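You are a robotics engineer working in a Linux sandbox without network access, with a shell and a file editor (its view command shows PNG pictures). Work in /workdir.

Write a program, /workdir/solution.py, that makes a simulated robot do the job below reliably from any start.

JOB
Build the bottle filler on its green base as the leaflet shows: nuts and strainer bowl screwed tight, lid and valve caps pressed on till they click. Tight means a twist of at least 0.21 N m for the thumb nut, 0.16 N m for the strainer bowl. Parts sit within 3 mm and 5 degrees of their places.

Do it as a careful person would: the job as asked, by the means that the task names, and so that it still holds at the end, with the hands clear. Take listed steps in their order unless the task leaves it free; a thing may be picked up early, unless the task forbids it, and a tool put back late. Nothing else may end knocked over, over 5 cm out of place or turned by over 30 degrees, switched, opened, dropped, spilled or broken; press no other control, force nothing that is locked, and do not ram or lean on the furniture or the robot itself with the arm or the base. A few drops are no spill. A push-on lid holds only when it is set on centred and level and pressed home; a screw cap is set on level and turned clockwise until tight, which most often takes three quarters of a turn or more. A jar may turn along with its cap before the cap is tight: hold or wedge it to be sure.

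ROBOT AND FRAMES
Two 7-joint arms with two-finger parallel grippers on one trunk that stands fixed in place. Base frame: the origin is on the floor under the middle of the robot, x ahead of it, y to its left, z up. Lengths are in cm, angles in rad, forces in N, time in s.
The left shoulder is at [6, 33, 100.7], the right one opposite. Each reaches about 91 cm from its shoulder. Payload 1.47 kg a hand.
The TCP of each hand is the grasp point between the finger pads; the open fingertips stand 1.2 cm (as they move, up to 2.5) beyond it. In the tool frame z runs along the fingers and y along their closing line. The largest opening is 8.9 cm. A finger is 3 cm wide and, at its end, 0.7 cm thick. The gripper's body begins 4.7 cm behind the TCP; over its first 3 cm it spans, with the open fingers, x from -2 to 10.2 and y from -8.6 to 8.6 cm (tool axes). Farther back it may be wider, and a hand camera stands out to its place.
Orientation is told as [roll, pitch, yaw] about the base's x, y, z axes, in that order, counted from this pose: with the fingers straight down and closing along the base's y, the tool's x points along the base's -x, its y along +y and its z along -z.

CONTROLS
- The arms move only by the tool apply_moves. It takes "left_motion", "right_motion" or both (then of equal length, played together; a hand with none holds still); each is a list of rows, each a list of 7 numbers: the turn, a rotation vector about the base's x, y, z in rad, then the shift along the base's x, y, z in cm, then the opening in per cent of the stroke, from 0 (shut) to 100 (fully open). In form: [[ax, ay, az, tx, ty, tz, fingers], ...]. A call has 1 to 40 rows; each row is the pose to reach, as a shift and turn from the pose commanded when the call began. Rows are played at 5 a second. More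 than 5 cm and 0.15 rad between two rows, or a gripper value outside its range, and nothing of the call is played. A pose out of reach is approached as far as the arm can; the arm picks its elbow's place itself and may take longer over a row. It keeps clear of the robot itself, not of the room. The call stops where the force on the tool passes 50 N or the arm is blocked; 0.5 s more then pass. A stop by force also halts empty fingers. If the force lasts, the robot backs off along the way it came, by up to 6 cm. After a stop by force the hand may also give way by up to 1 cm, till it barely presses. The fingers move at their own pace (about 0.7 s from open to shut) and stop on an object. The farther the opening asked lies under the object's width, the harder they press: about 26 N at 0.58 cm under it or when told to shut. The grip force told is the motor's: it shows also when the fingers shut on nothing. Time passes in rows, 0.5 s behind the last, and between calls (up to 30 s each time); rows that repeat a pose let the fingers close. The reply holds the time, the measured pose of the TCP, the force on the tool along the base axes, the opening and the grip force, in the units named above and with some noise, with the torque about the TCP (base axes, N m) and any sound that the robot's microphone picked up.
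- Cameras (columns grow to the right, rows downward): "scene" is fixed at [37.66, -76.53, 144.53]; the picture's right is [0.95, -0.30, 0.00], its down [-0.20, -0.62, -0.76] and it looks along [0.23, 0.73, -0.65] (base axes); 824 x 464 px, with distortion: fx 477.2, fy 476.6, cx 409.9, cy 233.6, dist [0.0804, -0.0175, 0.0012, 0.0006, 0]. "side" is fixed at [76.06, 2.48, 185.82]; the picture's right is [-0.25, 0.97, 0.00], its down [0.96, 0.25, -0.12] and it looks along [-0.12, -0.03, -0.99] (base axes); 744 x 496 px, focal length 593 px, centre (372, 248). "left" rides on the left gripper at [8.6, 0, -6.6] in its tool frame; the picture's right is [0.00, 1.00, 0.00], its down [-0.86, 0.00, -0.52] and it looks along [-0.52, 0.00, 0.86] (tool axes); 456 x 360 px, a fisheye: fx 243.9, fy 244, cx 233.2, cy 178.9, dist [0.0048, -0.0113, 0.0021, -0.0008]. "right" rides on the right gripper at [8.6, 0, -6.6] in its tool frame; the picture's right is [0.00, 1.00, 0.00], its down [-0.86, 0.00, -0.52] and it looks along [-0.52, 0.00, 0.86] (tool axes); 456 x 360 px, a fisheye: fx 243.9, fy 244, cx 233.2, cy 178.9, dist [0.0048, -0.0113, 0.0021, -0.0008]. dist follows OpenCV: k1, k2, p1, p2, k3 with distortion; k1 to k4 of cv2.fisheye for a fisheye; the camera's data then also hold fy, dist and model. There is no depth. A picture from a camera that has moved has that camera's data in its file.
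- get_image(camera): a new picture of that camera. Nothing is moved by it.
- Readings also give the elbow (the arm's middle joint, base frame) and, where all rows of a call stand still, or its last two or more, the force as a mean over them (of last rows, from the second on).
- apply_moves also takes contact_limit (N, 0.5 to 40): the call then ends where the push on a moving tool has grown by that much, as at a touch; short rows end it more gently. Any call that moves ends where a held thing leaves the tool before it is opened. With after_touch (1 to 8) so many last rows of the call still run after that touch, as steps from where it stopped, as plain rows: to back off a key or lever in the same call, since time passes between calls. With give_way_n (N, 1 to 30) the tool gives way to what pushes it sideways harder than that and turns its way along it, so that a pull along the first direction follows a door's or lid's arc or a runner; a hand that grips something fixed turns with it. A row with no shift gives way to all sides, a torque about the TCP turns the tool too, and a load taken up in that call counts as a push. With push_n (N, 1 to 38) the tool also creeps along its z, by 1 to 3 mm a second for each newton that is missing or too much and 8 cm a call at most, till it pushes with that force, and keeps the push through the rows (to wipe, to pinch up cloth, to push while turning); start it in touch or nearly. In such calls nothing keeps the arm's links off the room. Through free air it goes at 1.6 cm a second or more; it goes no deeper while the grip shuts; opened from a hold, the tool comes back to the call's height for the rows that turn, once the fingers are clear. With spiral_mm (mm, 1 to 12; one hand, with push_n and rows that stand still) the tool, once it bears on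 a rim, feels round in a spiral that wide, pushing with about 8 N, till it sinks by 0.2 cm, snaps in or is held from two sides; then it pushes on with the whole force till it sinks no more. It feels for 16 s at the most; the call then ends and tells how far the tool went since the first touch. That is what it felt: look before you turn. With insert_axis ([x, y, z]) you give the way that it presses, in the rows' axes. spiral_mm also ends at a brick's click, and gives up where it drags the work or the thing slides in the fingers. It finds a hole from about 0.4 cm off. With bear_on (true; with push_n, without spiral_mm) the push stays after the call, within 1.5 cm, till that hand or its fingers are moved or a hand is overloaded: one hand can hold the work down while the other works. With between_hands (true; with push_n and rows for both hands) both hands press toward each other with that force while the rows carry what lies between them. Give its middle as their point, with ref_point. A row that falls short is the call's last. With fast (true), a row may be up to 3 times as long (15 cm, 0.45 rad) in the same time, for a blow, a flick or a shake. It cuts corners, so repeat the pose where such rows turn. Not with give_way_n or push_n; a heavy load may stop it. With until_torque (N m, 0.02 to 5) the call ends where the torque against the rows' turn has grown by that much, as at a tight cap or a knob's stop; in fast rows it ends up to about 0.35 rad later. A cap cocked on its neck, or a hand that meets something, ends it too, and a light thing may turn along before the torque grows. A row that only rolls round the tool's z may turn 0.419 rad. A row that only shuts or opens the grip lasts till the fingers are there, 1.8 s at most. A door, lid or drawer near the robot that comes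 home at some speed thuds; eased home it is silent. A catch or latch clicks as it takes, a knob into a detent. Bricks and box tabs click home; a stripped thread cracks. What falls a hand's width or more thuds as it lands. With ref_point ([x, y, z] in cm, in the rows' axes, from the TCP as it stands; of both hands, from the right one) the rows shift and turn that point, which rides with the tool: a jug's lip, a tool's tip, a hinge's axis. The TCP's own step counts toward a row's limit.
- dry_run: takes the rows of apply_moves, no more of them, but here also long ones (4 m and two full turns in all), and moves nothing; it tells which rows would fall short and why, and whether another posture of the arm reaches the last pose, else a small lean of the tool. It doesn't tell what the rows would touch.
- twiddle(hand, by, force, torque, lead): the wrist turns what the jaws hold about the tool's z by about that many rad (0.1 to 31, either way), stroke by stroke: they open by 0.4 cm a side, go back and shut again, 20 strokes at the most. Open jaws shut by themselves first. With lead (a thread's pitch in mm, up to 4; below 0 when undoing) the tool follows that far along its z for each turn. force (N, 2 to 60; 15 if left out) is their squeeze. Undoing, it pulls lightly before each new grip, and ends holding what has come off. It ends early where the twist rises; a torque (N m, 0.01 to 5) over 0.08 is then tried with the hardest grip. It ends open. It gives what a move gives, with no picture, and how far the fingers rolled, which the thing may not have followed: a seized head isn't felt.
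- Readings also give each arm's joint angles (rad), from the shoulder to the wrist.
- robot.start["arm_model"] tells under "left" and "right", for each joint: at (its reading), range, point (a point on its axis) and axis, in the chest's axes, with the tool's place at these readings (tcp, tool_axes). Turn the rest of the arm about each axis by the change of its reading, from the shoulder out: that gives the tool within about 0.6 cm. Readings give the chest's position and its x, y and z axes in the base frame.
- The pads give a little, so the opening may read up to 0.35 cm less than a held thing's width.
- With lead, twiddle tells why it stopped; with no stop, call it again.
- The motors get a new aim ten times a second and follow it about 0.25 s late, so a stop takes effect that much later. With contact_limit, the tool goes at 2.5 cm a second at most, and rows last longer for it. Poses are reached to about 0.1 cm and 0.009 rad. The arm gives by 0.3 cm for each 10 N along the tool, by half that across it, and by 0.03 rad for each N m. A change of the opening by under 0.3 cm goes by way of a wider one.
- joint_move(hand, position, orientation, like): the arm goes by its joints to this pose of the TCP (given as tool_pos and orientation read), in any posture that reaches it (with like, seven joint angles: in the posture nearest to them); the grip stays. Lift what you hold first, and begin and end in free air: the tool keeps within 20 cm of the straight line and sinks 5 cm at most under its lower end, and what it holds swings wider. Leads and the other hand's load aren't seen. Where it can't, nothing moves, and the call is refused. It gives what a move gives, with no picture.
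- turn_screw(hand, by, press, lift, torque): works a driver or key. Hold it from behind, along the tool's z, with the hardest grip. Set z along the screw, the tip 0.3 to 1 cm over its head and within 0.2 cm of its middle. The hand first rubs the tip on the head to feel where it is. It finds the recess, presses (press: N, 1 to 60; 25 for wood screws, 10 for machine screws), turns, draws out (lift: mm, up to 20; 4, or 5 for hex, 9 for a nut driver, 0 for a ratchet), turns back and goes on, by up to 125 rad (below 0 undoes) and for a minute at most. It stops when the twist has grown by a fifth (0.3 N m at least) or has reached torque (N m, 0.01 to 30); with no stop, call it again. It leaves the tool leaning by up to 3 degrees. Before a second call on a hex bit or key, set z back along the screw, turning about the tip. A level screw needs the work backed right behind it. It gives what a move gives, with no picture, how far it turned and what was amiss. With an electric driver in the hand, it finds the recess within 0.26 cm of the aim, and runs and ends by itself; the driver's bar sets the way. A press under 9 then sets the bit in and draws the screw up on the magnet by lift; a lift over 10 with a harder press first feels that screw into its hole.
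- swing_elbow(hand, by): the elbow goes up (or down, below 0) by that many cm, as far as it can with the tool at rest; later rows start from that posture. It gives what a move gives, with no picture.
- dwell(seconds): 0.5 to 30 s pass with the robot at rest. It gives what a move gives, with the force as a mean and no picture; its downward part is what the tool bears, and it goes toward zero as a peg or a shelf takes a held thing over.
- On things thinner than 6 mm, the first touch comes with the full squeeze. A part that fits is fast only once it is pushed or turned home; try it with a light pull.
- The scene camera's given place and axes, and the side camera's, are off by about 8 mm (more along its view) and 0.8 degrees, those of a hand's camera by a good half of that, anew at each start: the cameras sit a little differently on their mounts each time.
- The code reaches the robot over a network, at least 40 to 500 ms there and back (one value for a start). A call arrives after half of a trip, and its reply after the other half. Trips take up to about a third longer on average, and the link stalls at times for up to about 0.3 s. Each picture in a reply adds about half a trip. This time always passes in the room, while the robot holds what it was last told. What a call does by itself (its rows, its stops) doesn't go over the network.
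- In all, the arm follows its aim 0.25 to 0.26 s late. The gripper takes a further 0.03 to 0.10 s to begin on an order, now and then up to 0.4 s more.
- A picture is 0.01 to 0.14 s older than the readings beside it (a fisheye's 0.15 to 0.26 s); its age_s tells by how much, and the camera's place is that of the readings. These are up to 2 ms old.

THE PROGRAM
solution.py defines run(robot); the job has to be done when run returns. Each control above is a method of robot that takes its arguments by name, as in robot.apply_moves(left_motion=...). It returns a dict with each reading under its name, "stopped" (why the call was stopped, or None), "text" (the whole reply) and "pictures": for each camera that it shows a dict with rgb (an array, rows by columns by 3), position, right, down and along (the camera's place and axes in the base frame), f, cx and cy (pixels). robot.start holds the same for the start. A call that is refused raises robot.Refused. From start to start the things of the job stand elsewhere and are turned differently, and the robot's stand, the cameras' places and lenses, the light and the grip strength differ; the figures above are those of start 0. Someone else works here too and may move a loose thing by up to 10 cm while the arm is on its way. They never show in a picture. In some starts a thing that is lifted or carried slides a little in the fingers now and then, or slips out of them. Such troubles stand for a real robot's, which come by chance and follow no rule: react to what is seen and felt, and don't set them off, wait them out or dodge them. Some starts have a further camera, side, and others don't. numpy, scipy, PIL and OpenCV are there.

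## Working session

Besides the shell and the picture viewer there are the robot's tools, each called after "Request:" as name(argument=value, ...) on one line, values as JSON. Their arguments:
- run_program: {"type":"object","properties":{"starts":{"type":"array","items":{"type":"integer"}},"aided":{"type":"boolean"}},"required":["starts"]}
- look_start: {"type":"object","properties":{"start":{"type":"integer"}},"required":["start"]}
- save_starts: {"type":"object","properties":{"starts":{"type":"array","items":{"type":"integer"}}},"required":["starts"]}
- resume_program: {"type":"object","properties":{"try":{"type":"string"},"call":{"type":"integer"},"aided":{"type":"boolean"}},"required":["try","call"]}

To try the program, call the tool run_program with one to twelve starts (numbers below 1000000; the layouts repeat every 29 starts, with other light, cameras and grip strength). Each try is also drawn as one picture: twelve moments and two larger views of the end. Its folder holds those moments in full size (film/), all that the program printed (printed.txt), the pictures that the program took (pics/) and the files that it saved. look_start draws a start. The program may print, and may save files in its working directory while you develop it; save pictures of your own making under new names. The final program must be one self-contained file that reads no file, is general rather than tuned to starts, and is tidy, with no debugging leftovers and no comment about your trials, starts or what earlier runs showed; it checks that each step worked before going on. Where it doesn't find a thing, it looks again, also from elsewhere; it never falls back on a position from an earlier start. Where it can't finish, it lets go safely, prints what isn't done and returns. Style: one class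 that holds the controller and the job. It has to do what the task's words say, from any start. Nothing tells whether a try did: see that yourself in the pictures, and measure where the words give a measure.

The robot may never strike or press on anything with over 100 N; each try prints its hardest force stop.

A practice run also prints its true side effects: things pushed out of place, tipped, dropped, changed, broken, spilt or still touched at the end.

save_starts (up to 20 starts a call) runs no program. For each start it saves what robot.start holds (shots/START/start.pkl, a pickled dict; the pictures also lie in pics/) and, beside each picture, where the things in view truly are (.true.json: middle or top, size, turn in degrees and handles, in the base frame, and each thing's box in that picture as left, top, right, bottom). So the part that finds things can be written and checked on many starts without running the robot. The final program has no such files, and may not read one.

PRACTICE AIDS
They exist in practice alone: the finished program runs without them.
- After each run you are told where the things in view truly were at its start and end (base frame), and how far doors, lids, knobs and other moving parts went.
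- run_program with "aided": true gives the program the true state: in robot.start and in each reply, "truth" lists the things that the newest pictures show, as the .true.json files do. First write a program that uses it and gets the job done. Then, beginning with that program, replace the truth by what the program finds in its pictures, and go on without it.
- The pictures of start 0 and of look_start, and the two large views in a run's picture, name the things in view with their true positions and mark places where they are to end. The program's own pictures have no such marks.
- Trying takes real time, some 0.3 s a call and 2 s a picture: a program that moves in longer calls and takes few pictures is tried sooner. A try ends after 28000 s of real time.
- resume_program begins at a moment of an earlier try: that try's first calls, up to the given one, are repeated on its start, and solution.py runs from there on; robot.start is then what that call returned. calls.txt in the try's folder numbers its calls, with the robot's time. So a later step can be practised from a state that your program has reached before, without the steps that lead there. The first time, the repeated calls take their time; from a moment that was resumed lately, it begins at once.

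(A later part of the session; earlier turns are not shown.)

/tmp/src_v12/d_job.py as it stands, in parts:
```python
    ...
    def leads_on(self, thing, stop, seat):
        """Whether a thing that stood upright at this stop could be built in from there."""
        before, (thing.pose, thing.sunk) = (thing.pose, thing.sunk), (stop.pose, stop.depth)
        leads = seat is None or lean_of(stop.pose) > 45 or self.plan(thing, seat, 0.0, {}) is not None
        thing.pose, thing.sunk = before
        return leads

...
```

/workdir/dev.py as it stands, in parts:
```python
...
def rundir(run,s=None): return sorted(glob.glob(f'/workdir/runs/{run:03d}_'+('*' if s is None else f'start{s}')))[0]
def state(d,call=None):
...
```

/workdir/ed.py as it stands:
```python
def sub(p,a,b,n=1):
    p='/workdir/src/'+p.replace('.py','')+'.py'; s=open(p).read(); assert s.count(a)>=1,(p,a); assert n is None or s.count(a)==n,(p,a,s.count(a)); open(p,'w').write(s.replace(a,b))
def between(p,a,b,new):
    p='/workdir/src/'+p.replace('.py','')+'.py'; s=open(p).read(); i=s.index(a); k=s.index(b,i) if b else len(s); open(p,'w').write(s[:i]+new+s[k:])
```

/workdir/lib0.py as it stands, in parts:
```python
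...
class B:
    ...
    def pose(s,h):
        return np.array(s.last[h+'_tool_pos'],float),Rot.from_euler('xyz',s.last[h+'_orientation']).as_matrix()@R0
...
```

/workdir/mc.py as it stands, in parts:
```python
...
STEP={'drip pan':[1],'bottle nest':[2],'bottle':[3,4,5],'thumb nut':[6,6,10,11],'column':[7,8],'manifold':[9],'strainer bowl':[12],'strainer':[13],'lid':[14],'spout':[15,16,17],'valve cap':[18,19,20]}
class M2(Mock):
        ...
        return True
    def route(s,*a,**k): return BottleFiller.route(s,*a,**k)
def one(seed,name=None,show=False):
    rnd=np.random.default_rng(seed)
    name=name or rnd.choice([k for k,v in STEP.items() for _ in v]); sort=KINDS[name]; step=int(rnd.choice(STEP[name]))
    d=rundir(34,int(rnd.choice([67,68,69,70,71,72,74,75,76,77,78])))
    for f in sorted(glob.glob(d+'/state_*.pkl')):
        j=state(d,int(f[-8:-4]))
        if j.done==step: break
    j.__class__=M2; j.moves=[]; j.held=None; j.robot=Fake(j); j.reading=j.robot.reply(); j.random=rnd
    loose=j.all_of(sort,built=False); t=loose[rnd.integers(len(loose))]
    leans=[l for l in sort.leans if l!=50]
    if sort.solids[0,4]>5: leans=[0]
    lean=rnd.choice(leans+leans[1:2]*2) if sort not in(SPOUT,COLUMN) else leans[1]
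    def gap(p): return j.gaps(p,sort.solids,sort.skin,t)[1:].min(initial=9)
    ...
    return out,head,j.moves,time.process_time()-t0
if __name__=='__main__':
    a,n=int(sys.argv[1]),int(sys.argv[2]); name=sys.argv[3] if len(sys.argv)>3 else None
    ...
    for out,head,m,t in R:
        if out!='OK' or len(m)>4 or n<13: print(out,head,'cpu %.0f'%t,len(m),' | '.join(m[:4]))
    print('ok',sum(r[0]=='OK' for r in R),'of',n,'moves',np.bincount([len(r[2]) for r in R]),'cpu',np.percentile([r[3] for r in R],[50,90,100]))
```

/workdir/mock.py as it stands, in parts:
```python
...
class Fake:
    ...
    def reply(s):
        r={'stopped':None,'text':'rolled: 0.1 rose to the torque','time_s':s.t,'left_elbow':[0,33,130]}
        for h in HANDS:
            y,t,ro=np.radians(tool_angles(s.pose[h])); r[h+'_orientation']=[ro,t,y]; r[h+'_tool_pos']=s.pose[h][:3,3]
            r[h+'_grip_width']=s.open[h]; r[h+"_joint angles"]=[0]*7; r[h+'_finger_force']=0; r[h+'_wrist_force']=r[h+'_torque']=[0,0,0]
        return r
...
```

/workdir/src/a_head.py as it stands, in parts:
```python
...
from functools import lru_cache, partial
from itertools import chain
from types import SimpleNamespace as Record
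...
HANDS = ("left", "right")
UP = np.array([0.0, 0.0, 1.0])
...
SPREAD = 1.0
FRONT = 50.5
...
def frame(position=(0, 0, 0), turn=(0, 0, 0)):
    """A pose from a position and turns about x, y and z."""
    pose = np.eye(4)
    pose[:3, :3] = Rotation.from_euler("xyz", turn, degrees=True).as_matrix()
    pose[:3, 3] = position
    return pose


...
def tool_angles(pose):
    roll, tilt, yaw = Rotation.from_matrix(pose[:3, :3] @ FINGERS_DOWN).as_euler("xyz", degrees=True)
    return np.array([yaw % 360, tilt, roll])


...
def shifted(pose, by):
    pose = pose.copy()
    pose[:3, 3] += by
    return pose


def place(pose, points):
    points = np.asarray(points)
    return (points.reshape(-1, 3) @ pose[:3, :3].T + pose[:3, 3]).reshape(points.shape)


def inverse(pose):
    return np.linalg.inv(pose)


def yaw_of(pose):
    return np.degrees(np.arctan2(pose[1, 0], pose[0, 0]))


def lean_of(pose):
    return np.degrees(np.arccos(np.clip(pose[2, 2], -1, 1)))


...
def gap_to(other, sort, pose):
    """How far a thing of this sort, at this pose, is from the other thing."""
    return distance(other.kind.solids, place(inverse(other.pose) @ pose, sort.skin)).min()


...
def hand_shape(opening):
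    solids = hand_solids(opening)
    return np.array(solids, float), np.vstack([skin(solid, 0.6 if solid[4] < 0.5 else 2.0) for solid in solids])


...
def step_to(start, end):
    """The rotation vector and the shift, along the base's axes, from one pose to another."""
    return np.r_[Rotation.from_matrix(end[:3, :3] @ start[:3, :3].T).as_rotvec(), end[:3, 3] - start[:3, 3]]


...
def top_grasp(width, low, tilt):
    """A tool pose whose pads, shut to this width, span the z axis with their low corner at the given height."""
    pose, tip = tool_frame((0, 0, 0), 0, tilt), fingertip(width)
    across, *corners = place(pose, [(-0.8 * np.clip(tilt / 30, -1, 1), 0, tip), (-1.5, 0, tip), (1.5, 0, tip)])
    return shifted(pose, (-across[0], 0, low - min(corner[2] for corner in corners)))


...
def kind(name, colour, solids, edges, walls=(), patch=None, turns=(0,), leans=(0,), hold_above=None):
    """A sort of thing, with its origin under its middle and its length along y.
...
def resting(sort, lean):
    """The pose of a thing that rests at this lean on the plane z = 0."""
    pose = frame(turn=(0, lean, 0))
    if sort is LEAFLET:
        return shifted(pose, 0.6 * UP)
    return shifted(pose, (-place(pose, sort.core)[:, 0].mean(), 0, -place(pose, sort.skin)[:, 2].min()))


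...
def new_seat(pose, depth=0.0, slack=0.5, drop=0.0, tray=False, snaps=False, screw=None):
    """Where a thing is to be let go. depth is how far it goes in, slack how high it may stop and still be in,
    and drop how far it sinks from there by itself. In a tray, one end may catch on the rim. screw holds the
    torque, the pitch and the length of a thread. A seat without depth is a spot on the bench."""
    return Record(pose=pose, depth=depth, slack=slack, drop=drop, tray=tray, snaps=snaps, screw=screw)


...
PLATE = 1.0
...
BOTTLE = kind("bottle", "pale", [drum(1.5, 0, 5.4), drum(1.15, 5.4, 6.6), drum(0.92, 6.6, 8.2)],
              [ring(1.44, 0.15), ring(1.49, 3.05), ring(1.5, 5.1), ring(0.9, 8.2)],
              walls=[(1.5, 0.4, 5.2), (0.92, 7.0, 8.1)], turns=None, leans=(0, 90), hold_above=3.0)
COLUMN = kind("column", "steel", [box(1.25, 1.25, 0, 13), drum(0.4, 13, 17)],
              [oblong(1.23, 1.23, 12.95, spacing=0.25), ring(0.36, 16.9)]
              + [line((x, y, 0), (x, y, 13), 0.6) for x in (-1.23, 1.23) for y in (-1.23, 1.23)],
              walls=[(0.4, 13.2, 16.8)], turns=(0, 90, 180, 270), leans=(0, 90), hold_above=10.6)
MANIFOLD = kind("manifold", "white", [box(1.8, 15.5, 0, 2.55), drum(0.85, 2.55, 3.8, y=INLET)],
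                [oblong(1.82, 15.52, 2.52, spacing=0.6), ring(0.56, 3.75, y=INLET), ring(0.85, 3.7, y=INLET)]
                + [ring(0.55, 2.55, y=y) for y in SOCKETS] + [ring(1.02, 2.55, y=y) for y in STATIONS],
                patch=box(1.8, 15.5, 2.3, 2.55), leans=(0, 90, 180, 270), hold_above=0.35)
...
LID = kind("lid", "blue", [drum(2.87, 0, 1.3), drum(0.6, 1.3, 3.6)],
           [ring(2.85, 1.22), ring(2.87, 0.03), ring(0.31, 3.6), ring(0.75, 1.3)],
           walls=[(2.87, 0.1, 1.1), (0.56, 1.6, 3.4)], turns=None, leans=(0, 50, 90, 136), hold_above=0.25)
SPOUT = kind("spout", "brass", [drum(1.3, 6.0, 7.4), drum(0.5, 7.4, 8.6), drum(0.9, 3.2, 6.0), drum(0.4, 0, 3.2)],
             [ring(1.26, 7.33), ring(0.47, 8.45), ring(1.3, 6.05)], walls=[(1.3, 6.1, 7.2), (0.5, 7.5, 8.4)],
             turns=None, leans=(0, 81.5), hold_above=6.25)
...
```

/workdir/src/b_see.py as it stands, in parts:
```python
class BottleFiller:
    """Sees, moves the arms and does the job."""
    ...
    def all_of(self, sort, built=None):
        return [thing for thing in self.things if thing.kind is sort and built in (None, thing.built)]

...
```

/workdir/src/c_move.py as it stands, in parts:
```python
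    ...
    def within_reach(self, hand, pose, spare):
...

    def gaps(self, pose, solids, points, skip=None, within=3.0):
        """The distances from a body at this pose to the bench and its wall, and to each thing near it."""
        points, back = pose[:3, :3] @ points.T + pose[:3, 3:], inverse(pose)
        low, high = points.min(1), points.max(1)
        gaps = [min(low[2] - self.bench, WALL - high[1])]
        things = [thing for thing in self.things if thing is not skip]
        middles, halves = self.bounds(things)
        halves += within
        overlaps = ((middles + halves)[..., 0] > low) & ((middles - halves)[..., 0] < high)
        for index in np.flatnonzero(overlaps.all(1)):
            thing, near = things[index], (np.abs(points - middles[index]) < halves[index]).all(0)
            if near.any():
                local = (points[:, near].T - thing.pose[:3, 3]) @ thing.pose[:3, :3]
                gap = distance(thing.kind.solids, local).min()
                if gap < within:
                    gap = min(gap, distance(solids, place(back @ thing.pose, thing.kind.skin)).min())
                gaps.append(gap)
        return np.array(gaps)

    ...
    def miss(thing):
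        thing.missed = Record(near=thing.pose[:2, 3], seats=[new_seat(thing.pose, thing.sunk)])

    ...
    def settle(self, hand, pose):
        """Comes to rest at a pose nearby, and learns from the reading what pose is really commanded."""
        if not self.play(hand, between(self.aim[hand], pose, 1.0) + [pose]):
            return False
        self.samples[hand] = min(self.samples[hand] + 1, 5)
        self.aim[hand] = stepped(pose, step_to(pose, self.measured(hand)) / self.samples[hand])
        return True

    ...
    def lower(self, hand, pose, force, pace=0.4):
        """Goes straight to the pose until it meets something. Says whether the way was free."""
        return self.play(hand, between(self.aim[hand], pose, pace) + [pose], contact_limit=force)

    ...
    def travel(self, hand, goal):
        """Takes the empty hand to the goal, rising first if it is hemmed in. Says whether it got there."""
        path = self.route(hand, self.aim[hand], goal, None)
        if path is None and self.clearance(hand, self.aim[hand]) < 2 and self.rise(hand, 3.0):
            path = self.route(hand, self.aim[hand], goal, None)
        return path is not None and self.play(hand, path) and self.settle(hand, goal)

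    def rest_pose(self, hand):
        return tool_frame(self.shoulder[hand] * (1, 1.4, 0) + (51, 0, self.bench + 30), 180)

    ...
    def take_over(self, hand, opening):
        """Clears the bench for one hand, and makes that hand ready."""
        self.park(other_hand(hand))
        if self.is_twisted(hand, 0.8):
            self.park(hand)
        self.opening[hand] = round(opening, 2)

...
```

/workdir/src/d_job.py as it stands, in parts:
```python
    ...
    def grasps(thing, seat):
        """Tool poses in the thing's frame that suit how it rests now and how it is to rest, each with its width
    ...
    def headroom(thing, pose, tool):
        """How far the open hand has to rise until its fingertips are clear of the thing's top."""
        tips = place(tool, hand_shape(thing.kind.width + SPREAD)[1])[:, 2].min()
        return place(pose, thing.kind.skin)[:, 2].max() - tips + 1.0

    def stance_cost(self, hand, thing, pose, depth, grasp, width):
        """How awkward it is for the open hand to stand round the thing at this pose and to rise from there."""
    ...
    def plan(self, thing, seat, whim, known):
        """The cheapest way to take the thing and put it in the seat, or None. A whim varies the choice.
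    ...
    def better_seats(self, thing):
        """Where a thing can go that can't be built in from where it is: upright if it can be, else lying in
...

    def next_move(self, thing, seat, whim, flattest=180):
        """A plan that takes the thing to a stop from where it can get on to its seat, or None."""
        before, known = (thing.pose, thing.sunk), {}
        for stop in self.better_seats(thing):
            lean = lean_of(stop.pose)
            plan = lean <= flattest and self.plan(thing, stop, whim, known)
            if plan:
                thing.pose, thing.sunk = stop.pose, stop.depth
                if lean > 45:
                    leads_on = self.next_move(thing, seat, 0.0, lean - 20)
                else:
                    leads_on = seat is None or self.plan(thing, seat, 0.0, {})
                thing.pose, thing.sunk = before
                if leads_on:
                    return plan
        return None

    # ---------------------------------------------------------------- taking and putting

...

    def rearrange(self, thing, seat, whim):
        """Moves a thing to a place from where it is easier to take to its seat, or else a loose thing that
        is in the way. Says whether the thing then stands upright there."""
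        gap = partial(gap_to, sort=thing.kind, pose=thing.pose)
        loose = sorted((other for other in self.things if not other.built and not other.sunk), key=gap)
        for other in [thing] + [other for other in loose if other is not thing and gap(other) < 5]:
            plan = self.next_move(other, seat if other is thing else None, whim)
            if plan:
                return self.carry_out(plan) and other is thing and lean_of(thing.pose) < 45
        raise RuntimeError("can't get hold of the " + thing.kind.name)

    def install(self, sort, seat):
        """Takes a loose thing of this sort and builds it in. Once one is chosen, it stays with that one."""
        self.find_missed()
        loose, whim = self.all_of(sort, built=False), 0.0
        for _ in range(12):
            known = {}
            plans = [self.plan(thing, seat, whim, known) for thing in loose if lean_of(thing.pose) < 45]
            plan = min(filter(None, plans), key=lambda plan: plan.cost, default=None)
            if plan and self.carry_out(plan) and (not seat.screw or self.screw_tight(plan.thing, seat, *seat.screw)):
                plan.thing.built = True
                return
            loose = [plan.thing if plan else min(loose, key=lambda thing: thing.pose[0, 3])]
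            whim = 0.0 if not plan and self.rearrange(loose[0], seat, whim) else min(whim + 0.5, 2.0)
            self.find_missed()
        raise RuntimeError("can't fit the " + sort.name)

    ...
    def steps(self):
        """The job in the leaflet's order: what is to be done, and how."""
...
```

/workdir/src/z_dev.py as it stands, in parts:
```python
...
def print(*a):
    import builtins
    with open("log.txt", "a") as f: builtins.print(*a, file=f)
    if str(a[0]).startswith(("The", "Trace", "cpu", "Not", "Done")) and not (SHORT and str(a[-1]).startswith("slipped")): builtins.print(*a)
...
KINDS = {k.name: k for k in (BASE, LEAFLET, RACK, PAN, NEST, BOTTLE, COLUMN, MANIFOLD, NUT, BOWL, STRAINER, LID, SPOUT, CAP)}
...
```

```bash
cd /workdir; export OMP_NUM_THREADS=1 OPENBLAS_NUM_THREADS=1; cat > mc2.py <<'EOF'
"""falls from the real routes: mc2.py first count [kind]"""
from mc import *
import mc
RATIO={'round':[.5,0,3.3,6.2,1.7,4.6,5,2.6,5,0,5,3.7,2.7,.7,8,2,.6,3,1.5,1.5,.5,4.3,1,5.2,3.3,1,.5,5.4,6.7,6,2.9,1.4,.8,1.4,.3,3.2,1.4,6.8,1.2,3.6,3.4,1.4,1.5,1.7,3,1.2,0,4.5,.7,1.3,1,1.2,1.4,.3,1.8,1.3,2.4,2.8],
 'long':[0,0,3.9,2.4,1.7,.8,1.4,.5,.2,0,.3,.6,1.2,.6,1,.5,1.7,1.3,.6,.7,.4,2]}
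class Stop(Exception): pass
class M3(Mock):
    def note(s,*a): pass
    def carry_out(s,plan):
        t=plan.thing; a=s.within_reach(plan.hand,shifted(t.pose,UP*(t.sunk+1.5))@plan.grasp,.3); g=shifted(plan.seat.pose@plan.turn,UP*(plan.seat.depth+.8))@plan.grasp
        p=BottleFiller.route(s,plan.hand,a,g,Record(thing=t,grip=inverse(plan.grasp),width=plan.width))
        s.trip=t,[q@inverse(plan.grasp) for q in p+[g]*4]; raise Stop
def setup(seed,name=None):
    rnd=np.random.default_rng(seed)
    name=name or rnd.choice([k for k,v in STEP.items() for _ in v]); sort=KINDS[name]; step=int(rnd.choice(STEP[name]))
    d=rnd.choice([rundir(34,s) for s in (67,68,69,70,71,72,74,75,76,77,78)]+[rundir(37,s) for s in (86,88,89,90,91,92,94,95)])
    for f in sorted(glob.glob(d+'/state_*.pkl')):
        j=state(d,int(f[-8:-4]))
        if j.done==step: break
    j.__class__=M3; j.moves=[]; j.held=None; j.robot=Fake(j); j.reading=j.robot.reply(); j.random=np.random.default_rng(seed)
    try: list(j.steps())[step][1]()
    except Stop: pass
    t,path=j.trip; j.__class__=M2
    q=path[int(rnd.random()*len(path))]; c0=place(q,sort.middle); h=q[2,3]-j.bench
    if sort.solids[0,4]>5: lean=0
    elif sort in(SPOUT,COLUMN): lean=sort.leans[1]
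    elif sort is BOTTLE: lean=rnd.choice([0,90,90,90])
    elif sort is LID: lean=rnd.choice([0,0,0,90,136])
    else: lean=rnd.choice(sort.leans)
    def gap(p): return j.gaps(p,sort.solids,sort.skin,t)[1:].min(initial=9)
    for k in range(500):
        a=rnd.uniform(0,6.283); v=np.array([np.cos(a),np.sin(a),0]); L=(1+.28*h)*rnd.choice(RATIO['long' if sort.solids[0,4]>5 or sort in(SPOUT,COLUMN) else 'round'])*rnd.uniform(.8,1.2)
        yaw=yaw_of(q)+rnd.normal()*12 if sort.solids[0,4]>5 else np.degrees(a)+90*rnd.choice([-1,1])+30*rnd.normal()
        p=frame((*c0[:2],j.bench),(0,0,yaw))@resting(sort,lean); s=0
        while s<L and gap(shifted(p,s*v))<.02: s+=.15
        if s>=L and gap(shifted(p,s*v))<.02:
            p=shifted(p,s*v+1.03*UP)
            if 0<gap(p)<.06 and abs(place(p,sort.middle)[0]-69.5)<4.3 and abs(place(p,sort.middle)[1]-1)<16.8: break
            continue
        while s<L and gap(shifted(p,(s+.1)*v))>.01: s+=.1
        if s<L and rnd.random()<.6:
            b=rnd.exponential(1.5)
            if gap(shifted(p,(s-b)*v))>.01: s-=b
        p=shifted(p,s*v); break
    t.pose,t.sunk=p,0.; c=place(p,sort.middle)
    return j,t,step,'%d %s step %d from %s to %s lean %.0f head %.0f gap %.1f'%(seed,name,step,(q[:3,3]-74*UP).round(0),c.round(1),lean,np.degrees(np.arctan2(p[1,2],p[0,2])),gap(p))
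def one(seed,name=None):
    j,t,step,head=setup(seed,name); c=place(t.pose,t.kind.middle)
    if c[0]<50.6 or c[1]<-60: return 'FLOOR',head,[],0
    t0=time.process_time(); out='OK'
    for o in j.all_of(t.kind,built=False):
        if o is not t: o.built=step!=6
    try: list(j.steps())[step][1]()
    except Exception as e:
        out='FAIL'
        if not isinstance(e,RuntimeError):
            import traceback; out+=traceback.format_exc()
    return out,head,j.moves,time.process_time()-t0
if __name__=='__main__':
    S=[int(x) for x in sys.argv[1].split(',')]
    if len(sys.argv)>2: S=range(S[0],S[0]+int(sys.argv[2]))
    name=sys.argv[3] if len(sys.argv)>3 else None
    with Pool(2) as p: R=p.starmap(one,[(s,name) for s in S],1)
    for out,head,m,t in sorted(R,key=lambda r:(r[0],r[1].split()[1])):
        if out!='OK' or len(m)>4 or len(sys.argv)<3: print(out,head,'cpu %.0f'%t,len(m),' | '.join(m[:4]))
    print('ok',sum(r[0]=='OK' for r in R),'of',len(R),'moves',np.bincount([len(r[2]) for r in R]),'cpu',np.percentile([r[3] for r in R],[50,90,100]))
EOF
time python3 mc2.py 0 300 2>&1 | cut -c1-160
```

```text
FAIL 69 bottle nest step 2 from [63.  0.  7.] to [61.5 -0.2 75.4] lean 0 head 0 gap 0.1 cpu 0 0 
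FAIL 112 bottle step 3 from [69. -8.  7.] to [88.7 -7.1 75.5] lean 90 head -113 gap 3.8 cpu 3 1 l nut w3.0 (0>0) [160  40   0]>[110  40   0]
FAIL 148 bottle step 4 from [70. -2.  7.] to [ 77.9 -12.2  75.5] lean 90 head 53 gap 0.6 cpu 1 0 
FAIL 43 column step 8 from [ 72. -20.   6.] to [ 80.8 -13.4  75.2] lean 90 head 122 gap 2.0 cpu 1 0 
FAIL 46 column step 8 from [ 69. -12.   8.] to [78.1 -9.9 75.2] lean 90 head 103 gap 1.8 cpu 1 0 
FAIL 62 column step 8 from [ 69. -12.   5.] to [78.6 -8.8 75.3] lean 90 head -74 gap 1.2 cpu 1 0 
FAIL 63 column step 8 from [ 70. -15.   7.] to [ 82.8 -12.8  75.3] lean 90 head -67 gap 9.0 cpu 1 0 
FAIL 92 column step 8 from [ 69. -12.   8.] to [ 81.9 -10.4  75.3] lean 90 head -85 gap 9.0 cpu 1 0 
FAIL 95 column step 8 from [ 70. -15.   7.] to [ 85.5 -13.2  75.3] lean 90 head -46 gap 9.0 cpu 1 0 
FAIL 125 column step 8 from [ 69. -12.   8.] to [83.1 -8.6 75.3] lean 90 head -72 gap 9.0 cpu 1 0 
FAIL 127 column step 7 from [62.  1.  5.] to [63.5 -2.2 75.2] lean 90 head -89 gap 0.1 cpu 5 2 l old w3.6 (0>0) [93  0  0]>[90  0  0] | l old w3.6 (0>0) [270   
FAIL 133 column step 8 from [ 69. -12.   8.] to [ 80.4 -18.1  75.3] lean 90 head -89 gap 9.0 cpu 1 0 
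FAIL 135 column step 8 from [ 69. -12.   5.] to [ 76.6 -19.2  75.3] lean 90 head -11 gap 0.1 cpu 4 1 r cap w3.0 (0>0) [190   5   0]>[190   5   0]
FAIL 137 column step 8 from [ 69. -12.   6.] to [ 66.  -19.6  75.2] lean 90 head -172 gap 0.0 cpu 15 4 r owl w5.2 (0>0) [250   5   0]>[210   5   0] | l old w3.6
FAIL 256 column step 8 from [ 69. -13.   5.] to [ 77.7 -12.4  75.2] lean 90 head 99 gap 1.8 cpu 1 0 
FAIL 23 drip pan step 1 from [69.  5.  8.] to [78.9  4.2 74.9] lean 0 head 0 gap 0.0 cpu 1 2 r nut w3.0 (0>0) [180  40   0]>[220  40   0] | l nut w3.0 (0>0) [16
FAIL 49 drip pan step 1 from [68.  7.  8.] to [77.9 -0.4 74.9] lean 0 head 0 gap 0.0 cpu 1 2 l nut w3.0 (0>0) [180  40   0]>[240  40   0] | l nut w3.0 (0>0) [16
FAIL 108 drip pan step 1 from [69.  5.  8.] to [77.3  6.4 74.9] lean 0 head 0 gap 0.3 cpu 1 2 l nut w3.0 (0>0) [120  40   0]>[110  40   0] | l nut w3.0 (0>0) [1
FAIL 40 manifold step 9 from [69.  1. 19.] to [80.2  4.  75.9] lean 0 head 0 gap 1.4 cpu 0 0 
FAIL 2 spout step 15 from [69.  3. 19.] to [77.9  5.7 75.1] lean 82 head 113 gap 1.6 cpu 6 0 
FAIL 10 spout step 17 from [69. -8. 19.] to [ 73.3 -18.1  75.1] lean 82 head 10 gap 1.0 cpu 2 0 
FAIL 91 spout step 15 from [69.  3. 19.] to [70.1  9.3 76.1] lean 82 head 21 gap 0.0 cpu 2 0 
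FAIL 132 spout step 15 from [67.  3. 19.] to [79.9  1.1 75. ] lean 82 head 107 gap 9.0 cpu 4 0 
FAIL 262 spout step 17 from [70. -8. 17.] to [ 72.8 -13.7  76.1] lean 82 head -115 gap 0.0 cpu 7 1 r cap w3.0 (0>0) [280  10   0]>[200  10   0]
FAIL 28 strainer step 13 from [69.  9. 23.] to [87.7 12.5 75.9] lean 180 head 101 gap 4.6 cpu 1 0 
FAIL 84 strainer step 13 from [69.  9. 23.] to [79.3  2.4 76.2] lean 90 head -137 gap 2.6 cpu 1 0 
FAIL 119 thumb nut step 11 from [ 70. -13.  21.] to [79.8  0.5 74.8] lean 180 head 165 gap 9.0 cpu 4 0 
FAIL 13 valve cap step 20 from [70. -8. 22.] to [75.5 -7.9 75. ] lean 180 head 104 gap 0.1 cpu 1 0 
FAIL 15 valve cap step 20 from [ 64. -20.  20.] to [ 69.3 -18.7  75. ] lean 180 head 122 gap 0.7 cpu 1 0 
FAIL 89 valve cap step 19 from [67. -3. 22.] to [79. -1. 75.] lean 180 head 113 gap 9.0 cpu 1 0 
FAIL 156 valve cap step 18 from [ 60. -38.   3.] to [ 69.5 -33.8  75.1] lean 0 head 0 gap 0.0 cpu 1 0 
FAIL 179 valve cap step 20 from [70. -8. 20.] to [78.2  0.5 75. ] lean 180 head 134 gap 2.7 cpu 1 0 
FAIL 215 valve cap step 20 from [70. -8. 20.] to [ 72.2 -18.7  75. ] lean 0 head 0 gap 0.0 cpu 2 0 
FAIL 225 valve cap step 19 from [70. -2. 20.] to [71.2  8.9 76.5] lean 90 head 159 gap 0.0 cpu 1 0 
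FLOOR 30 bottle step 3 from [68. 43.  5.] to [50.1 29.4 75.5] lean 90 head -85 gap 9.0 cpu 0 0 
FLOOR 147 bottle nest step 2 from [63. -2.  8.] to [49.8 -6.2 75.4] lean 0 head 0 gap 3.9 cpu 0 0 
FLOOR 109 manifold step 9 from [70.  1. 19.] to [49.7 -4.9 75.9] lean 0 head 0 gap 2.7 cpu 0 0 
FLOOR 3 spout step 15 from [69.  3. 19.] to [45.9  2.4 75. ] lean 82 head -116 gap 9.0 cpu 0 0 
FLOOR 87 strainer bowl step 12 from [69.  9. 21.] to [32.8  8.8 76.6] lean 90 head -114 gap 9.0 cpu 0 0 
FLOOR 90 strainer step 13 from [59.  9. 25.] to [37.5 21.2 75.9] lean 0 head 0 gap 9.0 cpu 0 0 
FLOOR 105 thumb nut step 10 from [65. 32.  9.] to [48.  31.7 74.9] lean 180 head 94 gap 9.0 cpu 0 0 
FLOOR 121 thumb nut step 10 from [70. 15. 19.] to [49.3  3.3 74.8] lean 0 head 0 gap 9.0 cpu 0 0 
FLOOR 198 thumb nut step 11 from [63. 25.  5.] to [45.7 17.  74.9] lean 180 head -52 gap 9.0 cpu 0 0 
FLOOR 20 valve cap step 18 from [ 58. -40.   3.] to [ 45.4 -42.   75.4] lean 90 head 71 gap 9.0 cpu 0 0 
FLOOR 33 valve cap step 19 from [70. -2. 20.] to [ 41.9 -10.4  75.5] lean 90 head 73 gap 9.0 cpu 0 0 
FLOOR 71 valve cap step 18 from [67.  3. 22.] to [ 40.5 -27.2  75.5] lean 90 head 149 gap 9.0 cpu 0 0 
FLOOR 80 valve cap step 20 from [ 65. -33.   6.] to [ 49.5 -43.7  75. ] lean 0 head 0 gap 9.0 cpu 0 0 
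FLOOR 86 valve cap step 19 from [63. -2. 19.] to [47.1 14.  75. ] lean 0 head 0 gap 9.0 cpu 0 0 
FLOOR 197 valve cap step 20 from [70. -8. 22.] to [ 24.9 -29.5  75. ] lean 180 head 61 gap 9.0 cpu 0 0 
FLOOR 240 valve cap step 19 from [ 63. -20.  10.] to [ 50.5 -12.7  75. ] lean 0 head 0 gap 9.0 cpu 0 0 
OK 183 valve cap step 20 from [ 69. -11.  22.] to [79.1 -5.  75. ] lean 180 head 60 gap 9.0 cpu 32 10 r cap w3.0 (180>180) [260  40   0]>[130  40   0] | NOROUTE
ok 250 of 300 moves [ 42  63  83 103   8   0   0   0   0   0   1] cpu [ 1.58  4.8  31.77]
real	9m35.085s
user	18m48.313s
sys	0m6.834s
```

```bash
cd /workdir; export OMP_NUM_THREADS=1 OPENBLAS_NUM_THREADS=1; cat > /tmp/e4.py <<'EOF'
import sys,re; sys.path.insert(0,'/workdir')
from ed import *
between('d_job','    def next_move(','    # ---------------------------------------------------------------- taking','''    def leads_on(self, thing, stop, seat, flattest):
        """Whether the thing could get from this stop to its seat, by way of stops where it leans no more than this."""
        before, (thing.pose, thing.sunk) = (thing.pose, thing.sunk), (stop.pose, stop.depth)
        plan = seat and lean_of(stop.pose) < 45 and self.plan(thing, seat, 0.0, {})
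        plan = plan or self.next_move(thing, seat, 0.0, flattest)
        thing.pose, thing.sunk = before
        return plan is not None

    def next_move(self, thing, seat, whim, flattest=180):
        """A plan that takes the thing to a stop on its way to its seat, or to standing in the open; or None."""
        known = {}
        for stop in self.better_seats(thing):
            lean = lean_of(stop.pose)
            plan = lean <= flattest and self.plan(thing, stop, whim, known)
            if plan and ((seat is None and lean < 45) or self.leads_on(thing, stop, seat, lean - 20)):
                return plan
        return None

    def slides(self, thing):
        """How the thing has room to be pushed: the point touched, the heading, the length and the pose it ends in.
        A long thing turns when it is pushed near an end."""
        sort, pose, is_lying = thing.kind, thing.pose, 45 < lean_of(thing.pose) < 135
        index = 2 if is_lying and sort is not MANIFOLD else 1
        middle, axis = place(pose, sort.middle), pose[:3, index] * (1, 1, 0) * sort.half[index]
        least = min(0.3, self.gaps(pose, sort.solids, sort.skin, thing).min()) - 0.1
        for length, turn, end in product((2.5, 5, 8, 12), range(0, 360, 90 if is_lying or sort.turns else 30), (0, 1, -1)):
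            heading, pivot = np.degrees(np.arctan2(axis[1], axis[0])) + turn, middle - 0.45 * end * axis
            if not end:
                poses = [shifted(pose, toward(heading) * by) for by in np.linspace(0, length, 9)]
            elif turn % 180 == 90 and length < sort.half[index] > 4:
                angle = end * (180 - turn) / 90 * np.degrees(np.arctan(0.87 * length / sort.half[index]))
                poses = [frame(pivot, (0, 0, by)) @ frame(-pivot) @ pose for by in np.linspace(0, angle, 9)]
            else:
                continue
            is_free = all(self.gaps(each, sort.solids, sort.skin, thing).min() > least for each in poses)
            if is_free and place(poses[-1], sort.middle)[0] > FRONT + 4:
                yield middle + 0.7 * end * axis, heading, length, poses[-1]

    def plan_push(self, thing, seat):
        """A push with the shut fingers after which the thing can be taken: the hand and its two poses, or None."""
        heights = place(thing.pose, thing.kind.skin)[:, 2]
        levels = heights.min() + np.array([0.3, PLATE + 0.3][:1 + int(np.ptp(heights) > 1.9)])
        for at, heading, length, result in self.slides(thing):
            way, options = toward(heading), []
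            for turn, tilt, level in product(range(0, 360, 30), (0, 15, 30, 45), levels):
                tool = frame((*at[:2], level), (0, 0, heading + turn)) @ top_grasp(0, 0, tilt)
                while self.gaps(tool, *hand_shape(0), among=[thing])[1:].min(initial=1) < 0.35:
                    tool = shifted(tool, -0.2 * way)
                for hand in HANDS:
                    cost = 3 * (turn % 90 > 0) + level
                    for by in np.linspace(0, length + 0.4, 2 + int(length / 2)):
                        if cost < np.inf:
                            cost += 0.3 * self.stance_cost(hand, thing, shifted(thing.pose, way * by), 0.0,
                                                           inverse(thing.pose) @ tool, -SPREAD)
                    options.append(Record(hand=hand, start=tool, way=way, length=length, result=result, cost=cost))
            best = min(options, key=lambda option: option.cost)
            if best.cost < np.inf and self.leads_on(thing, new_seat(result), seat, 180):
                return best
        return None

''')
sub('a_head','from itertools import chain','from itertools import chain, product')
sub('a_head','def yaw_of(pose):','''def toward(heading):
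    return frame(turn=(0, 0, heading))[:3, 0]


def yaw_of(pose):''')
sub('c_move','def gaps(self, pose, solids, points, skip=None, within=3.0):','def gaps(self, pose, solids, points, skip=None, within=3.0, among=None):')
sub('c_move','things = [thing for thing in self.things if thing is not skip]','things = [thing for thing in among or self.things if thing is not skip]')
between('d_job','    def rearrange(','    def install(','''    def push(self, thing, plan):
        """Pushes a thing along the bench by feel. It has to be looked for afterward."""
        hand, rise = plan.hand, max(3.0, self.headroom(thing, thing.pose, plan.start))
        self.note("push", hand, thing, plan.start, plan.way * plan.length)
        self.take_over(hand, 0.0)
        if self.travel(hand, self.within_reach(hand, shifted(plan.start, UP * rise), 0.5)):
            if self.lower(hand, plan.start, 5):
                self.lower(hand, shifted(plan.start, plan.way * (plan.length + 0.4)), 8)
                self.settle(hand, shifted(self.aim[hand], -0.4 * plan.way))
                thing.pose = plan.result
            self.rise(hand, rise)
        self.miss(thing)

    def rearrange(self, thing, seat, whim):
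        """Moves or pushes a thing to a place from where it is easier to take to its seat, or else moves a loose
        thing that is in the way. Says whether the thing then stands upright there."""
        plan = self.next_move(thing, seat, whim)
        if plan:
            return self.carry_out(plan) and lean_of(thing.pose) < 45
        plan = self.plan_push(thing, seat)
        if plan:
            self.push(thing, plan)
            return False
        gap = partial(gap_to, sort=thing.kind, pose=thing.pose)
        for other in sorted(self.things, key=gap):
            in_the_way = other is not thing and not other.built and not other.sunk and gap(other) < 5
            plan = in_the_way and self.next_move(other, None, whim)
            if plan:
                self.carry_out(plan)
                return False
        raise RuntimeError("can't get hold of the " + thing.kind.name)

''')
EOF
python3 /tmp/e4.py; python3 - <<'EOF'
s=open('/workdir/mc.py').read()
s=s.replace("    def route(s,*a,**k): return BottleFiller.route(s,*a,**k)\n","""    def route(s,*a,**k): return BottleFiller.route(s,*a,**k)
    def push(s,t,p):
        s.moves.append('PUSH %s %s %s rot %.0f'%(p.hand[0],tool_angles(p.start).round(0)[:2],(p.way*p.length).round(0)[:2],57*step_to(t.pose,p.result)[2])); s.opening[p.hand]=0.0
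        if BottleFiller.route(s,p.hand,s.rest_pose(p.hand),s.within_reach(p.hand,shifted(p.start,UP*max(3,s.headroom(t,t.pose,p.start))),.5),None) is None: s.moves.append('NOROUTE'); return
        t.pose=p.result
""")
open('/workdir/mc.py','w').write(s)
EOF
time timeout 570 python3 mc2.py 69,112,148,43,46,62,63,92,95,125,127,133,135,137,256,23,49,108,40,2,10,91,132,262,28,84,119,13,15,89,156,179,215,225 2>&1 | sed 's/from \[[^]]*\] //' | cut -c1-200
```

```text
FAIL 148 bottle step 4 to [ 77.9 -12.2  75.5] lean 90 head 53 gap 0.6 cpu 16 0 
FAIL 127 column step 7 to [63.5 -2.2 75.2] lean 90 head -89 gap 0.1 cpu 74 2 l old w3.6 (0>0) [93  0  0]>[90  0  0] | l old w3.6 (0>0) [270   0   0]>[270   0   0]
FAIL 135 column step 8 to [ 76.6 -19.2  75.3] lean 90 head -11 gap 0.1 cpu 30 1 r cap w3.0 (0>0) [190   5   0]>[190   5   0]
FAIL 137 column step 8 to [ 66.  -19.6  75.2] lean 90 head -172 gap 0.0 cpu 100 4 r owl w5.2 (0>0) [250   5   0]>[210   5   0] | r old w3.6 (0>0) [87  0  0]>[90  0  0] | r cap w3.0 (0>0) [260   0   0]
FAIL 256 column step 8 to [ 77.7 -12.4  75.2] lean 90 head 99 gap 1.8 cpu 25 0 
FAIL 23 drip pan step 1 to [78.9  4.2 74.9] lean 0 head 0 gap 0.0 cpu 12 2 r nut w3.0 (0>0) [180  40   0]>[220  40   0] | l nut w3.0 (0>0) [160  20   0]>[130  20   0]
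FAIL 49 drip pan step 1 to [77.9 -0.4 74.9] lean 0 head 0 gap 0.0 cpu 17 2 l nut w3.0 (0>0) [180  40   0]>[240  40   0] | l nut w3.0 (0>0) [160  35   0]>[120  35   0]
FAIL 108 drip pan step 1 to [77.3  6.4 74.9] lean 0 head 0 gap 0.3 cpu 8 2 l nut w3.0 (0>0) [120  40   0]>[110  40   0] | l nut w3.0 (0>0) [190  40   0]>[280  40   0]
FAIL 2 spout step 15 to [77.9  5.7 75.1] lean 82 head 113 gap 1.6 cpu 14 0 
FAIL 91 spout step 15 to [70.1  9.3 76.1] lean 82 head 21 gap 0.0 cpu 11 0 
FAIL 132 spout step 15 to [79.9  1.1 75. ] lean 82 head 107 gap 9.0 cpu 14 0 
FAIL 262 spout step 17 to [ 72.8 -13.7  76.1] lean 82 head -115 gap 0.0 cpu 17 1 r cap w3.0 (0>0) [280  10   0]>[200  10   0]
FAIL 28 strainer step 13 to [87.7 12.5 75.9] lean 180 head 101 gap 4.6 cpu 17 0 
FAIL 84 strainer step 13 to [79.3  2.4 76.2] lean 90 head -137 gap 2.6 cpu 5 0 
FAIL 119 thumb nut step 11 to [79.8  0.5 74.8] lean 180 head 165 gap 9.0 cpu 12 0 
FAIL 13 valve cap step 20 to [75.5 -7.9 75. ] lean 180 head 104 gap 0.1 cpu 12 0 
FAIL 15 valve cap step 20 to [ 69.3 -18.7  75. ] lean 180 head 122 gap 0.7 cpu 14 0 
FAIL 89 valve cap step 19 to [79. -1. 75.] lean 180 head 113 gap 9.0 cpu 14 0 
FAIL 156 valve cap step 18 to [ 69.5 -33.8  75.1] lean 0 head 0 gap 0.0 cpu 5 0 
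FAIL 179 valve cap step 20 to [78.2  0.5 75. ] lean 180 head 134 gap 2.7 cpu 14 0 
FAIL 215 valve cap step 20 to [ 72.2 -18.7  75. ] lean 0 head 0 gap 0.0 cpu 7 0 
FAIL 225 valve cap step 19 to [71.2  8.9 76.5] lean 90 head 159 gap 0.0 cpu 7 0 
OK 69 bottle nest step 2 to [61.5 -0.2 75.4] lean 0 head 0 gap 0.1 cpu 13 3 PUSH r [271.  45.] [-0. 12.] rot 0 | l est w4.8 (0>0) [91 40  0]>[90 40  0] | l est w4.8 (0>0) [90 15  0]>[90 15  0]
OK 112 bottle step 3 to [88.7 -7.1 75.5] lean 90 head -113 gap 3.8 cpu 14 4 PUSH r [187.  45.] [-2.  1.] rot -28 | r tle w3.0 (90>90) [229  44  14]>[270  45   0] | r tle w3.0 (90>0) [ 90 -33   0]>[220
OK 43 column step 8 to [ 80.8 -13.4  75.2] lean 90 head 122 gap 2.0 cpu 19 4 PUSH r [212.  30.] [4. 3.] rot 0 | l umn w0.8 (90>90) [122  45   0]>[270  45   0] | l umn w2.5 (90>0) [ 90 -33   0]>[270  5
OK 46 column step 8 to [78.1 -9.9 75.2] lean 90 head 103 gap 1.8 cpu 9 4 PUSH r [253.  45.] [2. 1.] rot 0 | l umn w0.8 (90>90) [103  45   0]>[270  45   0] | l umn w2.5 (90>0) [ 90 -33   0]>[270  57   
OK 62 column step 8 to [78.6 -8.8 75.3] lean 90 head -74 gap 1.2 cpu 5 4 PUSH r [256.  45.] [2. 1.] rot 0 | l umn w2.5 (90>90) [106  45   0]>[270  45   0] | l umn w2.5 (90>0) [270 -26   0]>[270  64   
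OK 63 column step 8 to [ 82.8 -12.8  75.3] lean 90 head -67 gap 9.0 cpu 20 4 PUSH r [203.  30.] [-2.  5.] rot 0 | l umn w2.5 (90>90) [113  33   0]>[270  33   0] | l umn w2.5 (90>0) [270 -26   0]>[90 6
OK 92 column step 8 to [ 81.9 -10.4  75.3] lean 90 head -85 gap 9.0 cpu 11 3 PUSH r [185.  30.] [-2. -0.] rot -14 | r umn w2.5 (90>0) [261  60   0]>[270 -30   0] | r umn w2.5 (0>0) [180   0   0]>[180 
OK 95 column step 8 to [ 85.5 -13.2  75.3] lean 90 head -46 gap 9.0 cpu 5 4 PUSH r [224.  45.] [2. 2.] rot 0 | l umn w2.5 (90>90) [134  45   0]>[270  45   0] | l umn w2.5 (90>0) [270 -20   0]>[270  70
OK 125 column step 8 to [83.1 -8.6 75.3] lean 90 head -72 gap 9.0 cpu 6 4 PUSH r [198.  30.] [2. 1.] rot 14 | l umn w2.5 (90>90) [123  33   0]>[270  33   0] | l umn w2.5 (90>0) [270 -26   0]>[270  64 
OK 133 column step 8 to [ 80.4 -18.1  75.3] lean 90 head -89 gap 9.0 cpu 7 3 PUSH r [181.  15.] [2. 0.] rot -14 | r umn w2.5 (90>0) [256  60   0]>[270 -30   0] | r umn w2.5 (0>0) [180   0   0]>[270   
OK 40 manifold step 9 to [80.2  4.  75.9] lean 0 head 0 gap 1.4 cpu 3 3 PUSH r [259.  30.] [0. 2.] rot 0 | r old w3.6 (0>0) [259  40   0]>[270  40   0] | l old w3.6 (0>0) [90 20  0]>[90 20  0]
OK 10 spout step 17 to [ 73.3 -18.1  75.1] lean 82 head 10 gap 1.0 cpu 9 4 PUSH r [250.  30.] [-2. -0.] rot 0 | r out w0.8 (82>82) [192  -1 -10]>[270  -1   0] | r out w2.6 (82>0) [270  -1   0]>[240  8
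ok 12 of 34 moves [15  2  4  4  9] cpu [12.87 23.23 99.81]
real	5m16.597s
user	10m13.856s
sys	0m1.140s
```

```bash
cd /workdir; export OMP_NUM_THREADS=1 OPENBLAS_NUM_THREADS=1; cat > dbg.py <<'EOF'
from mc2 import *
def dbg(seed):
    j,t,step,head=setup(seed); out=[head]
    out.append('  near: '+', '.join('%s %s %.1f'%(o.kind.name,o.pose[:2,3].round(1),gap_to(o,t.kind,t.pose)) for o in j.things if o is not t and gap_to(o,t.kind,t.pose)<4))
    yaws = np.arange(0, 360, 10) if t.kind.turns is None else [0,90,180,270] if t.kind is COLUMN else [90,270]
    ok=[(j.stance_cost(h,t,t.pose,0,frame(turn=(0,0,y))@g,w),h,w,tool_angles(t.pose@frame(turn=(0,0,y))@g).round(0)) for g,w,p in j.grasps(t,new_seat(t.pose)) for y in yaws for h in HANDS]
    ok=sorted([o for o in ok if o[0]<np.inf],key=lambda o:o[0]); out.append('  stances %d %s'%(len(ok),ok[:2]))
    out.append('  slides '+str([(round(h)%360,l) for a,h,l,r in j.slides(t)]))
    L=[]; j.leads_on=lambda t,stop,*a: L.append(step_to(t.pose,stop.pose).round(1)[2:5].tolist())
    j.plan_push(t,None); out.append('  pushes '+str(L))
    return '\n'.join(out)
if __name__=='__main__':
    with Pool(2) as p:
        for l in p.imap(dbg,[int(x) for x in sys.argv[1].split(',')]): print(l)
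EOF
python3 dbg.py 156,15,215,127,137,23,148,91,225 | cut -c1-400
```

```text
156 valve cap step 18 from [ 60. -38.   3.] to [ 69.5 -33.8  75.1] lean 0 head 0 gap 0.0
  near: rack [ 73.  -37.4] 0.0, valve cap [ 66.7 -31.1] 1.0
  stances 0 []
  slides [(195, 2.5), (225, 2.5), (255, 2.5), (195, 5), (225, 5), (255, 5), (195, 8), (225, 8), (255, 8), (195, 12), (225, 12), (255, 12)]
  pushes []
15 valve cap step 20 from [ 64. -20.  20.] to [ 69.3 -18.7  75. ] lean 180 head 122 gap 0.7
  near: base [69.5  1. ] 1.3, rack [ 73.  -37.4] 0.9, column [ 69.4 -12.5] 3.6
  stances 0 []
  slides [(212, 2.5), (242, 2.5), (272, 2.5), (2, 2.5), (32, 2.5), (152, 2.5), (182, 2.5), (212, 5), (242, 5), (272, 5), (2, 5), (182, 5), (212, 8), (242, 8), (272, 8), (2, 8), (182, 8), (212, 12), (242, 12), (2, 12), (182, 12)]
  pushes [[0.0, 2.5, 0.1], [0.0, 2.1, 1.3]]
215 valve cap step 20 from [70. -8. 20.] to [ 72.2 -18.7  75. ] lean 0 head 0 gap 0.0
  near: base [69.5  1. ] 1.3, rack [ 73.  -37.4] 0.0, column [ 69.6 -12.5] 3.7
  stances 0 []
  slides [(150, 2.5), (180, 2.5), (0, 2.5), (30, 2.5), (180, 5), (0, 5), (30, 5), (180, 8), (0, 8), (30, 8), (180, 12), (0, 12), (30, 12)]
  pushes []
127 column step 7 from [62.  1.  5.] to [63.5 -2.2 75.2] lean 90 head -89 gap 0.1
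  near: base [69.5  1. ] 0.1, drip pan [69.5 -2.6] 1.8, bottle nest [69.5 -2.5] 2.2, manifold [57.  -0.5] 3.3, bottle [69.5 -8. ] 3.3, bottle [69.6  3. ] 3.4, bottle [69.5 -2.5] 3.2
  stances 0 []
  slides [(271, 2.5), (91, 2.5), (181, 2.5), (181, 2.5), (271, 5), (91, 5), (91, 8), (91, 12)]
  pushes [[0.0, 0.1, -2.5], [0.0, -0.1, 2.5], [0.0, 0.1, -5.0], [0.0, -0.1, 5.0], [0.0, -0.2, 8.0], [0.0, -0.3, 12.0]]
137 column step 8 from [ 69. -12.   6.] to [ 66.  -19.6  75.2] lean 90 head -172 gap 0.0
  near: base [69.5  1. ] 1.2, rack [ 73.  -37.4] 0.2, strainer bowl [ 59.3 -23.9] 0.3, valve cap [ 65.8 -25.7] 3.2
  stances 8 [(np.float64(5.463628355901733), 'right', np.float64(2.5), array([188., -10.,   0.])), (np.float64(6.435221751150758), 'right', np.float64(2.5), array([188.,   0.,   0.]))]
  slides [(8, 2.5), (8, 5), (8, 8), (8, 12)]
  pushes []
23 drip pan step 1 from [69.  5.  8.] to [78.9  4.2 74.9] lean 0 head 0 gap 0.0
  near: base [69.5  1. ] 2.0, thumb nut [83.1 -1.6] 0.1, thumb nut [82.5 15.1] 1.7
  stances 0 []
  slides [(269, 2.5), (359, 2.5), (269, 5), (359, 5), (269, 8), (269, 12)]
  pushes [[0.0, -0.0, -2.5], [0.0, -0.1, -5.0], [0.0, -0.1, -8.0], [0.0, -0.2, -12.0]]
148 bottle step 4 from [70. -2.  7.] to [ 77.9 -12.2  75.5] lean 90 head 53 gap 0.6
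  near: base [69.5  1. ] 0.6
  stances 11 [(np.float64(3.547192936321202), 'right', np.float64(1.84), array([233.,  26.,   0.])), (np.float64(5.216132940518773), 'right', np.float64(1.84), array([233.,  20.,   0.]))]
  slides [(53, 2.5), (143, 2.5), (323, 2.5), (323, 2.5), (323, 2.5), (53, 5), (323, 5), (53, 8), (323, 8), (53, 12), (323, 12)]
  pushes [[0.0, 1.5, 2.0], [0.5, 1.0, -0.4], [0.0, 2.0, -1.5], [-0.5, -0.7, 0.8], [0.0, 4.0, -3.0], [0.0, 6.4, -4.8]]
91 spout step 15 from [69.  3. 19.] to [70.1  9.3 76.1] lean 82 head 21 gap 0.0
  near: base [69.5  1. ] 0.0, column [69.5 14.5] 2.2, drip pan [69.5 -2.5] 2.1, bottle nest [69.6 -2.5] 2.7, bottle [69.7  3. ] 3.6
  stances 0 []
  slides [(21, 2.5), (111, 2.5), (201, 2.5), (291, 2.5), (21, 5), (201, 5), (21, 8), (201, 8), (21, 12), (201, 12)]
  pushes []
225 valve cap step 19 from [70. -2. 20.] to [71.2  8.9 76.5] lean 90 head 159 gap 0.0
  near: base [69.5  1. ] 0.0, column [69.5 14.5] 2.6, drip pan [69.5 -2.5] 2.1, bottle nest [69.6 -2.3] 2.3, bottle [69.6  3.1] 3.1
  stances 0 []
  slides [(159, 2.5), (339, 2.5), (69, 2.5), (159, 5), (339, 5), (69, 5), (159, 8), (339, 8), (69, 8), (159, 12), (339, 12), (69, 12)]
  pushes []
```

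```bash
cd /workdir; export OMP_NUM_THREADS=1 OPENBLAS_NUM_THREADS=1; cat > dbg2.py <<'EOF'
from mc2 import *
def dbg(seed):
    j,t,step,head=setup(seed); out=[head]; known={}; cc=j.can_carry; n=[]
    j.can_carry=lambda p:(n.append(1),cc(p))[1]
    for stop in j.better_seats(t):
        n.clear(); p=j.plan(t,stop,0,known); out.append('(%.0f %.0f l%.0f y%.0f: %d %s)'%(*place(stop.pose,t.kind.middle)[:2],lean_of(stop.pose),np.degrees(np.arctan2(stop.pose[1,2],stop.pose[0,2])),len(n),'OK' if p else ''))
    return ' '.join(out)
if __name__=='__main__':
    with Pool(2) as p:
        for l in p.imap(dbg,[int(x) for x in sys.argv[1].split(',')]): print(l)
EOF
python3 dbg2.py 137,148 | cut -c1-900
```

```text
137 column step 8 from [ 69. -12.   6.] to [ 66.  -19.6  75.2] lean 90 head -172 gap 0.0 (66 -50 l0 y0: 0 ) (56 22 l0 y0: 0 ) (66 40 l0 y0: 0 ) (56 40 l0 y0: 0 ) (56 30 l0 y0: 0 ) (56 44 l90 y90: 0 ) (56 40 l90 y-90: 0 ) (64 42 l90 y180: 0 ) (56 30 l90 y90: 0 ) (56 28 l90 y-90: 0 ) (54 42 l90 y180: 0 )
148 bottle step 4 from [70. -2.  7.] to [ 77.9 -12.2  75.5] lean 90 head 53 gap 0.6 (66 25 l0 y0: 0 ) (60 30 l0 y0: 0 ) (66 35 l0 y0: 0 ) (60 40 l0 y0: 0 ) (62 -38 l0 y0: 0 ) (66 29 l90 y90: 0 ) (66 29 l90 y-90: 0 ) (64 28 l90 y180: 0 ) (60 34 l90 y90: 0 ) (60 34 l90 y-90: 0 ) (58 32 l90 y180: 0 ) (66 39 l90 y90: 0 ) (66 39 l90 y-90: 0 ) (64 38 l90 y180: 0 ) (60 44 l90 y90: 0 ) (56 41 l90 y-90: 0 ) (58 42 l90 y180: 0 )
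```

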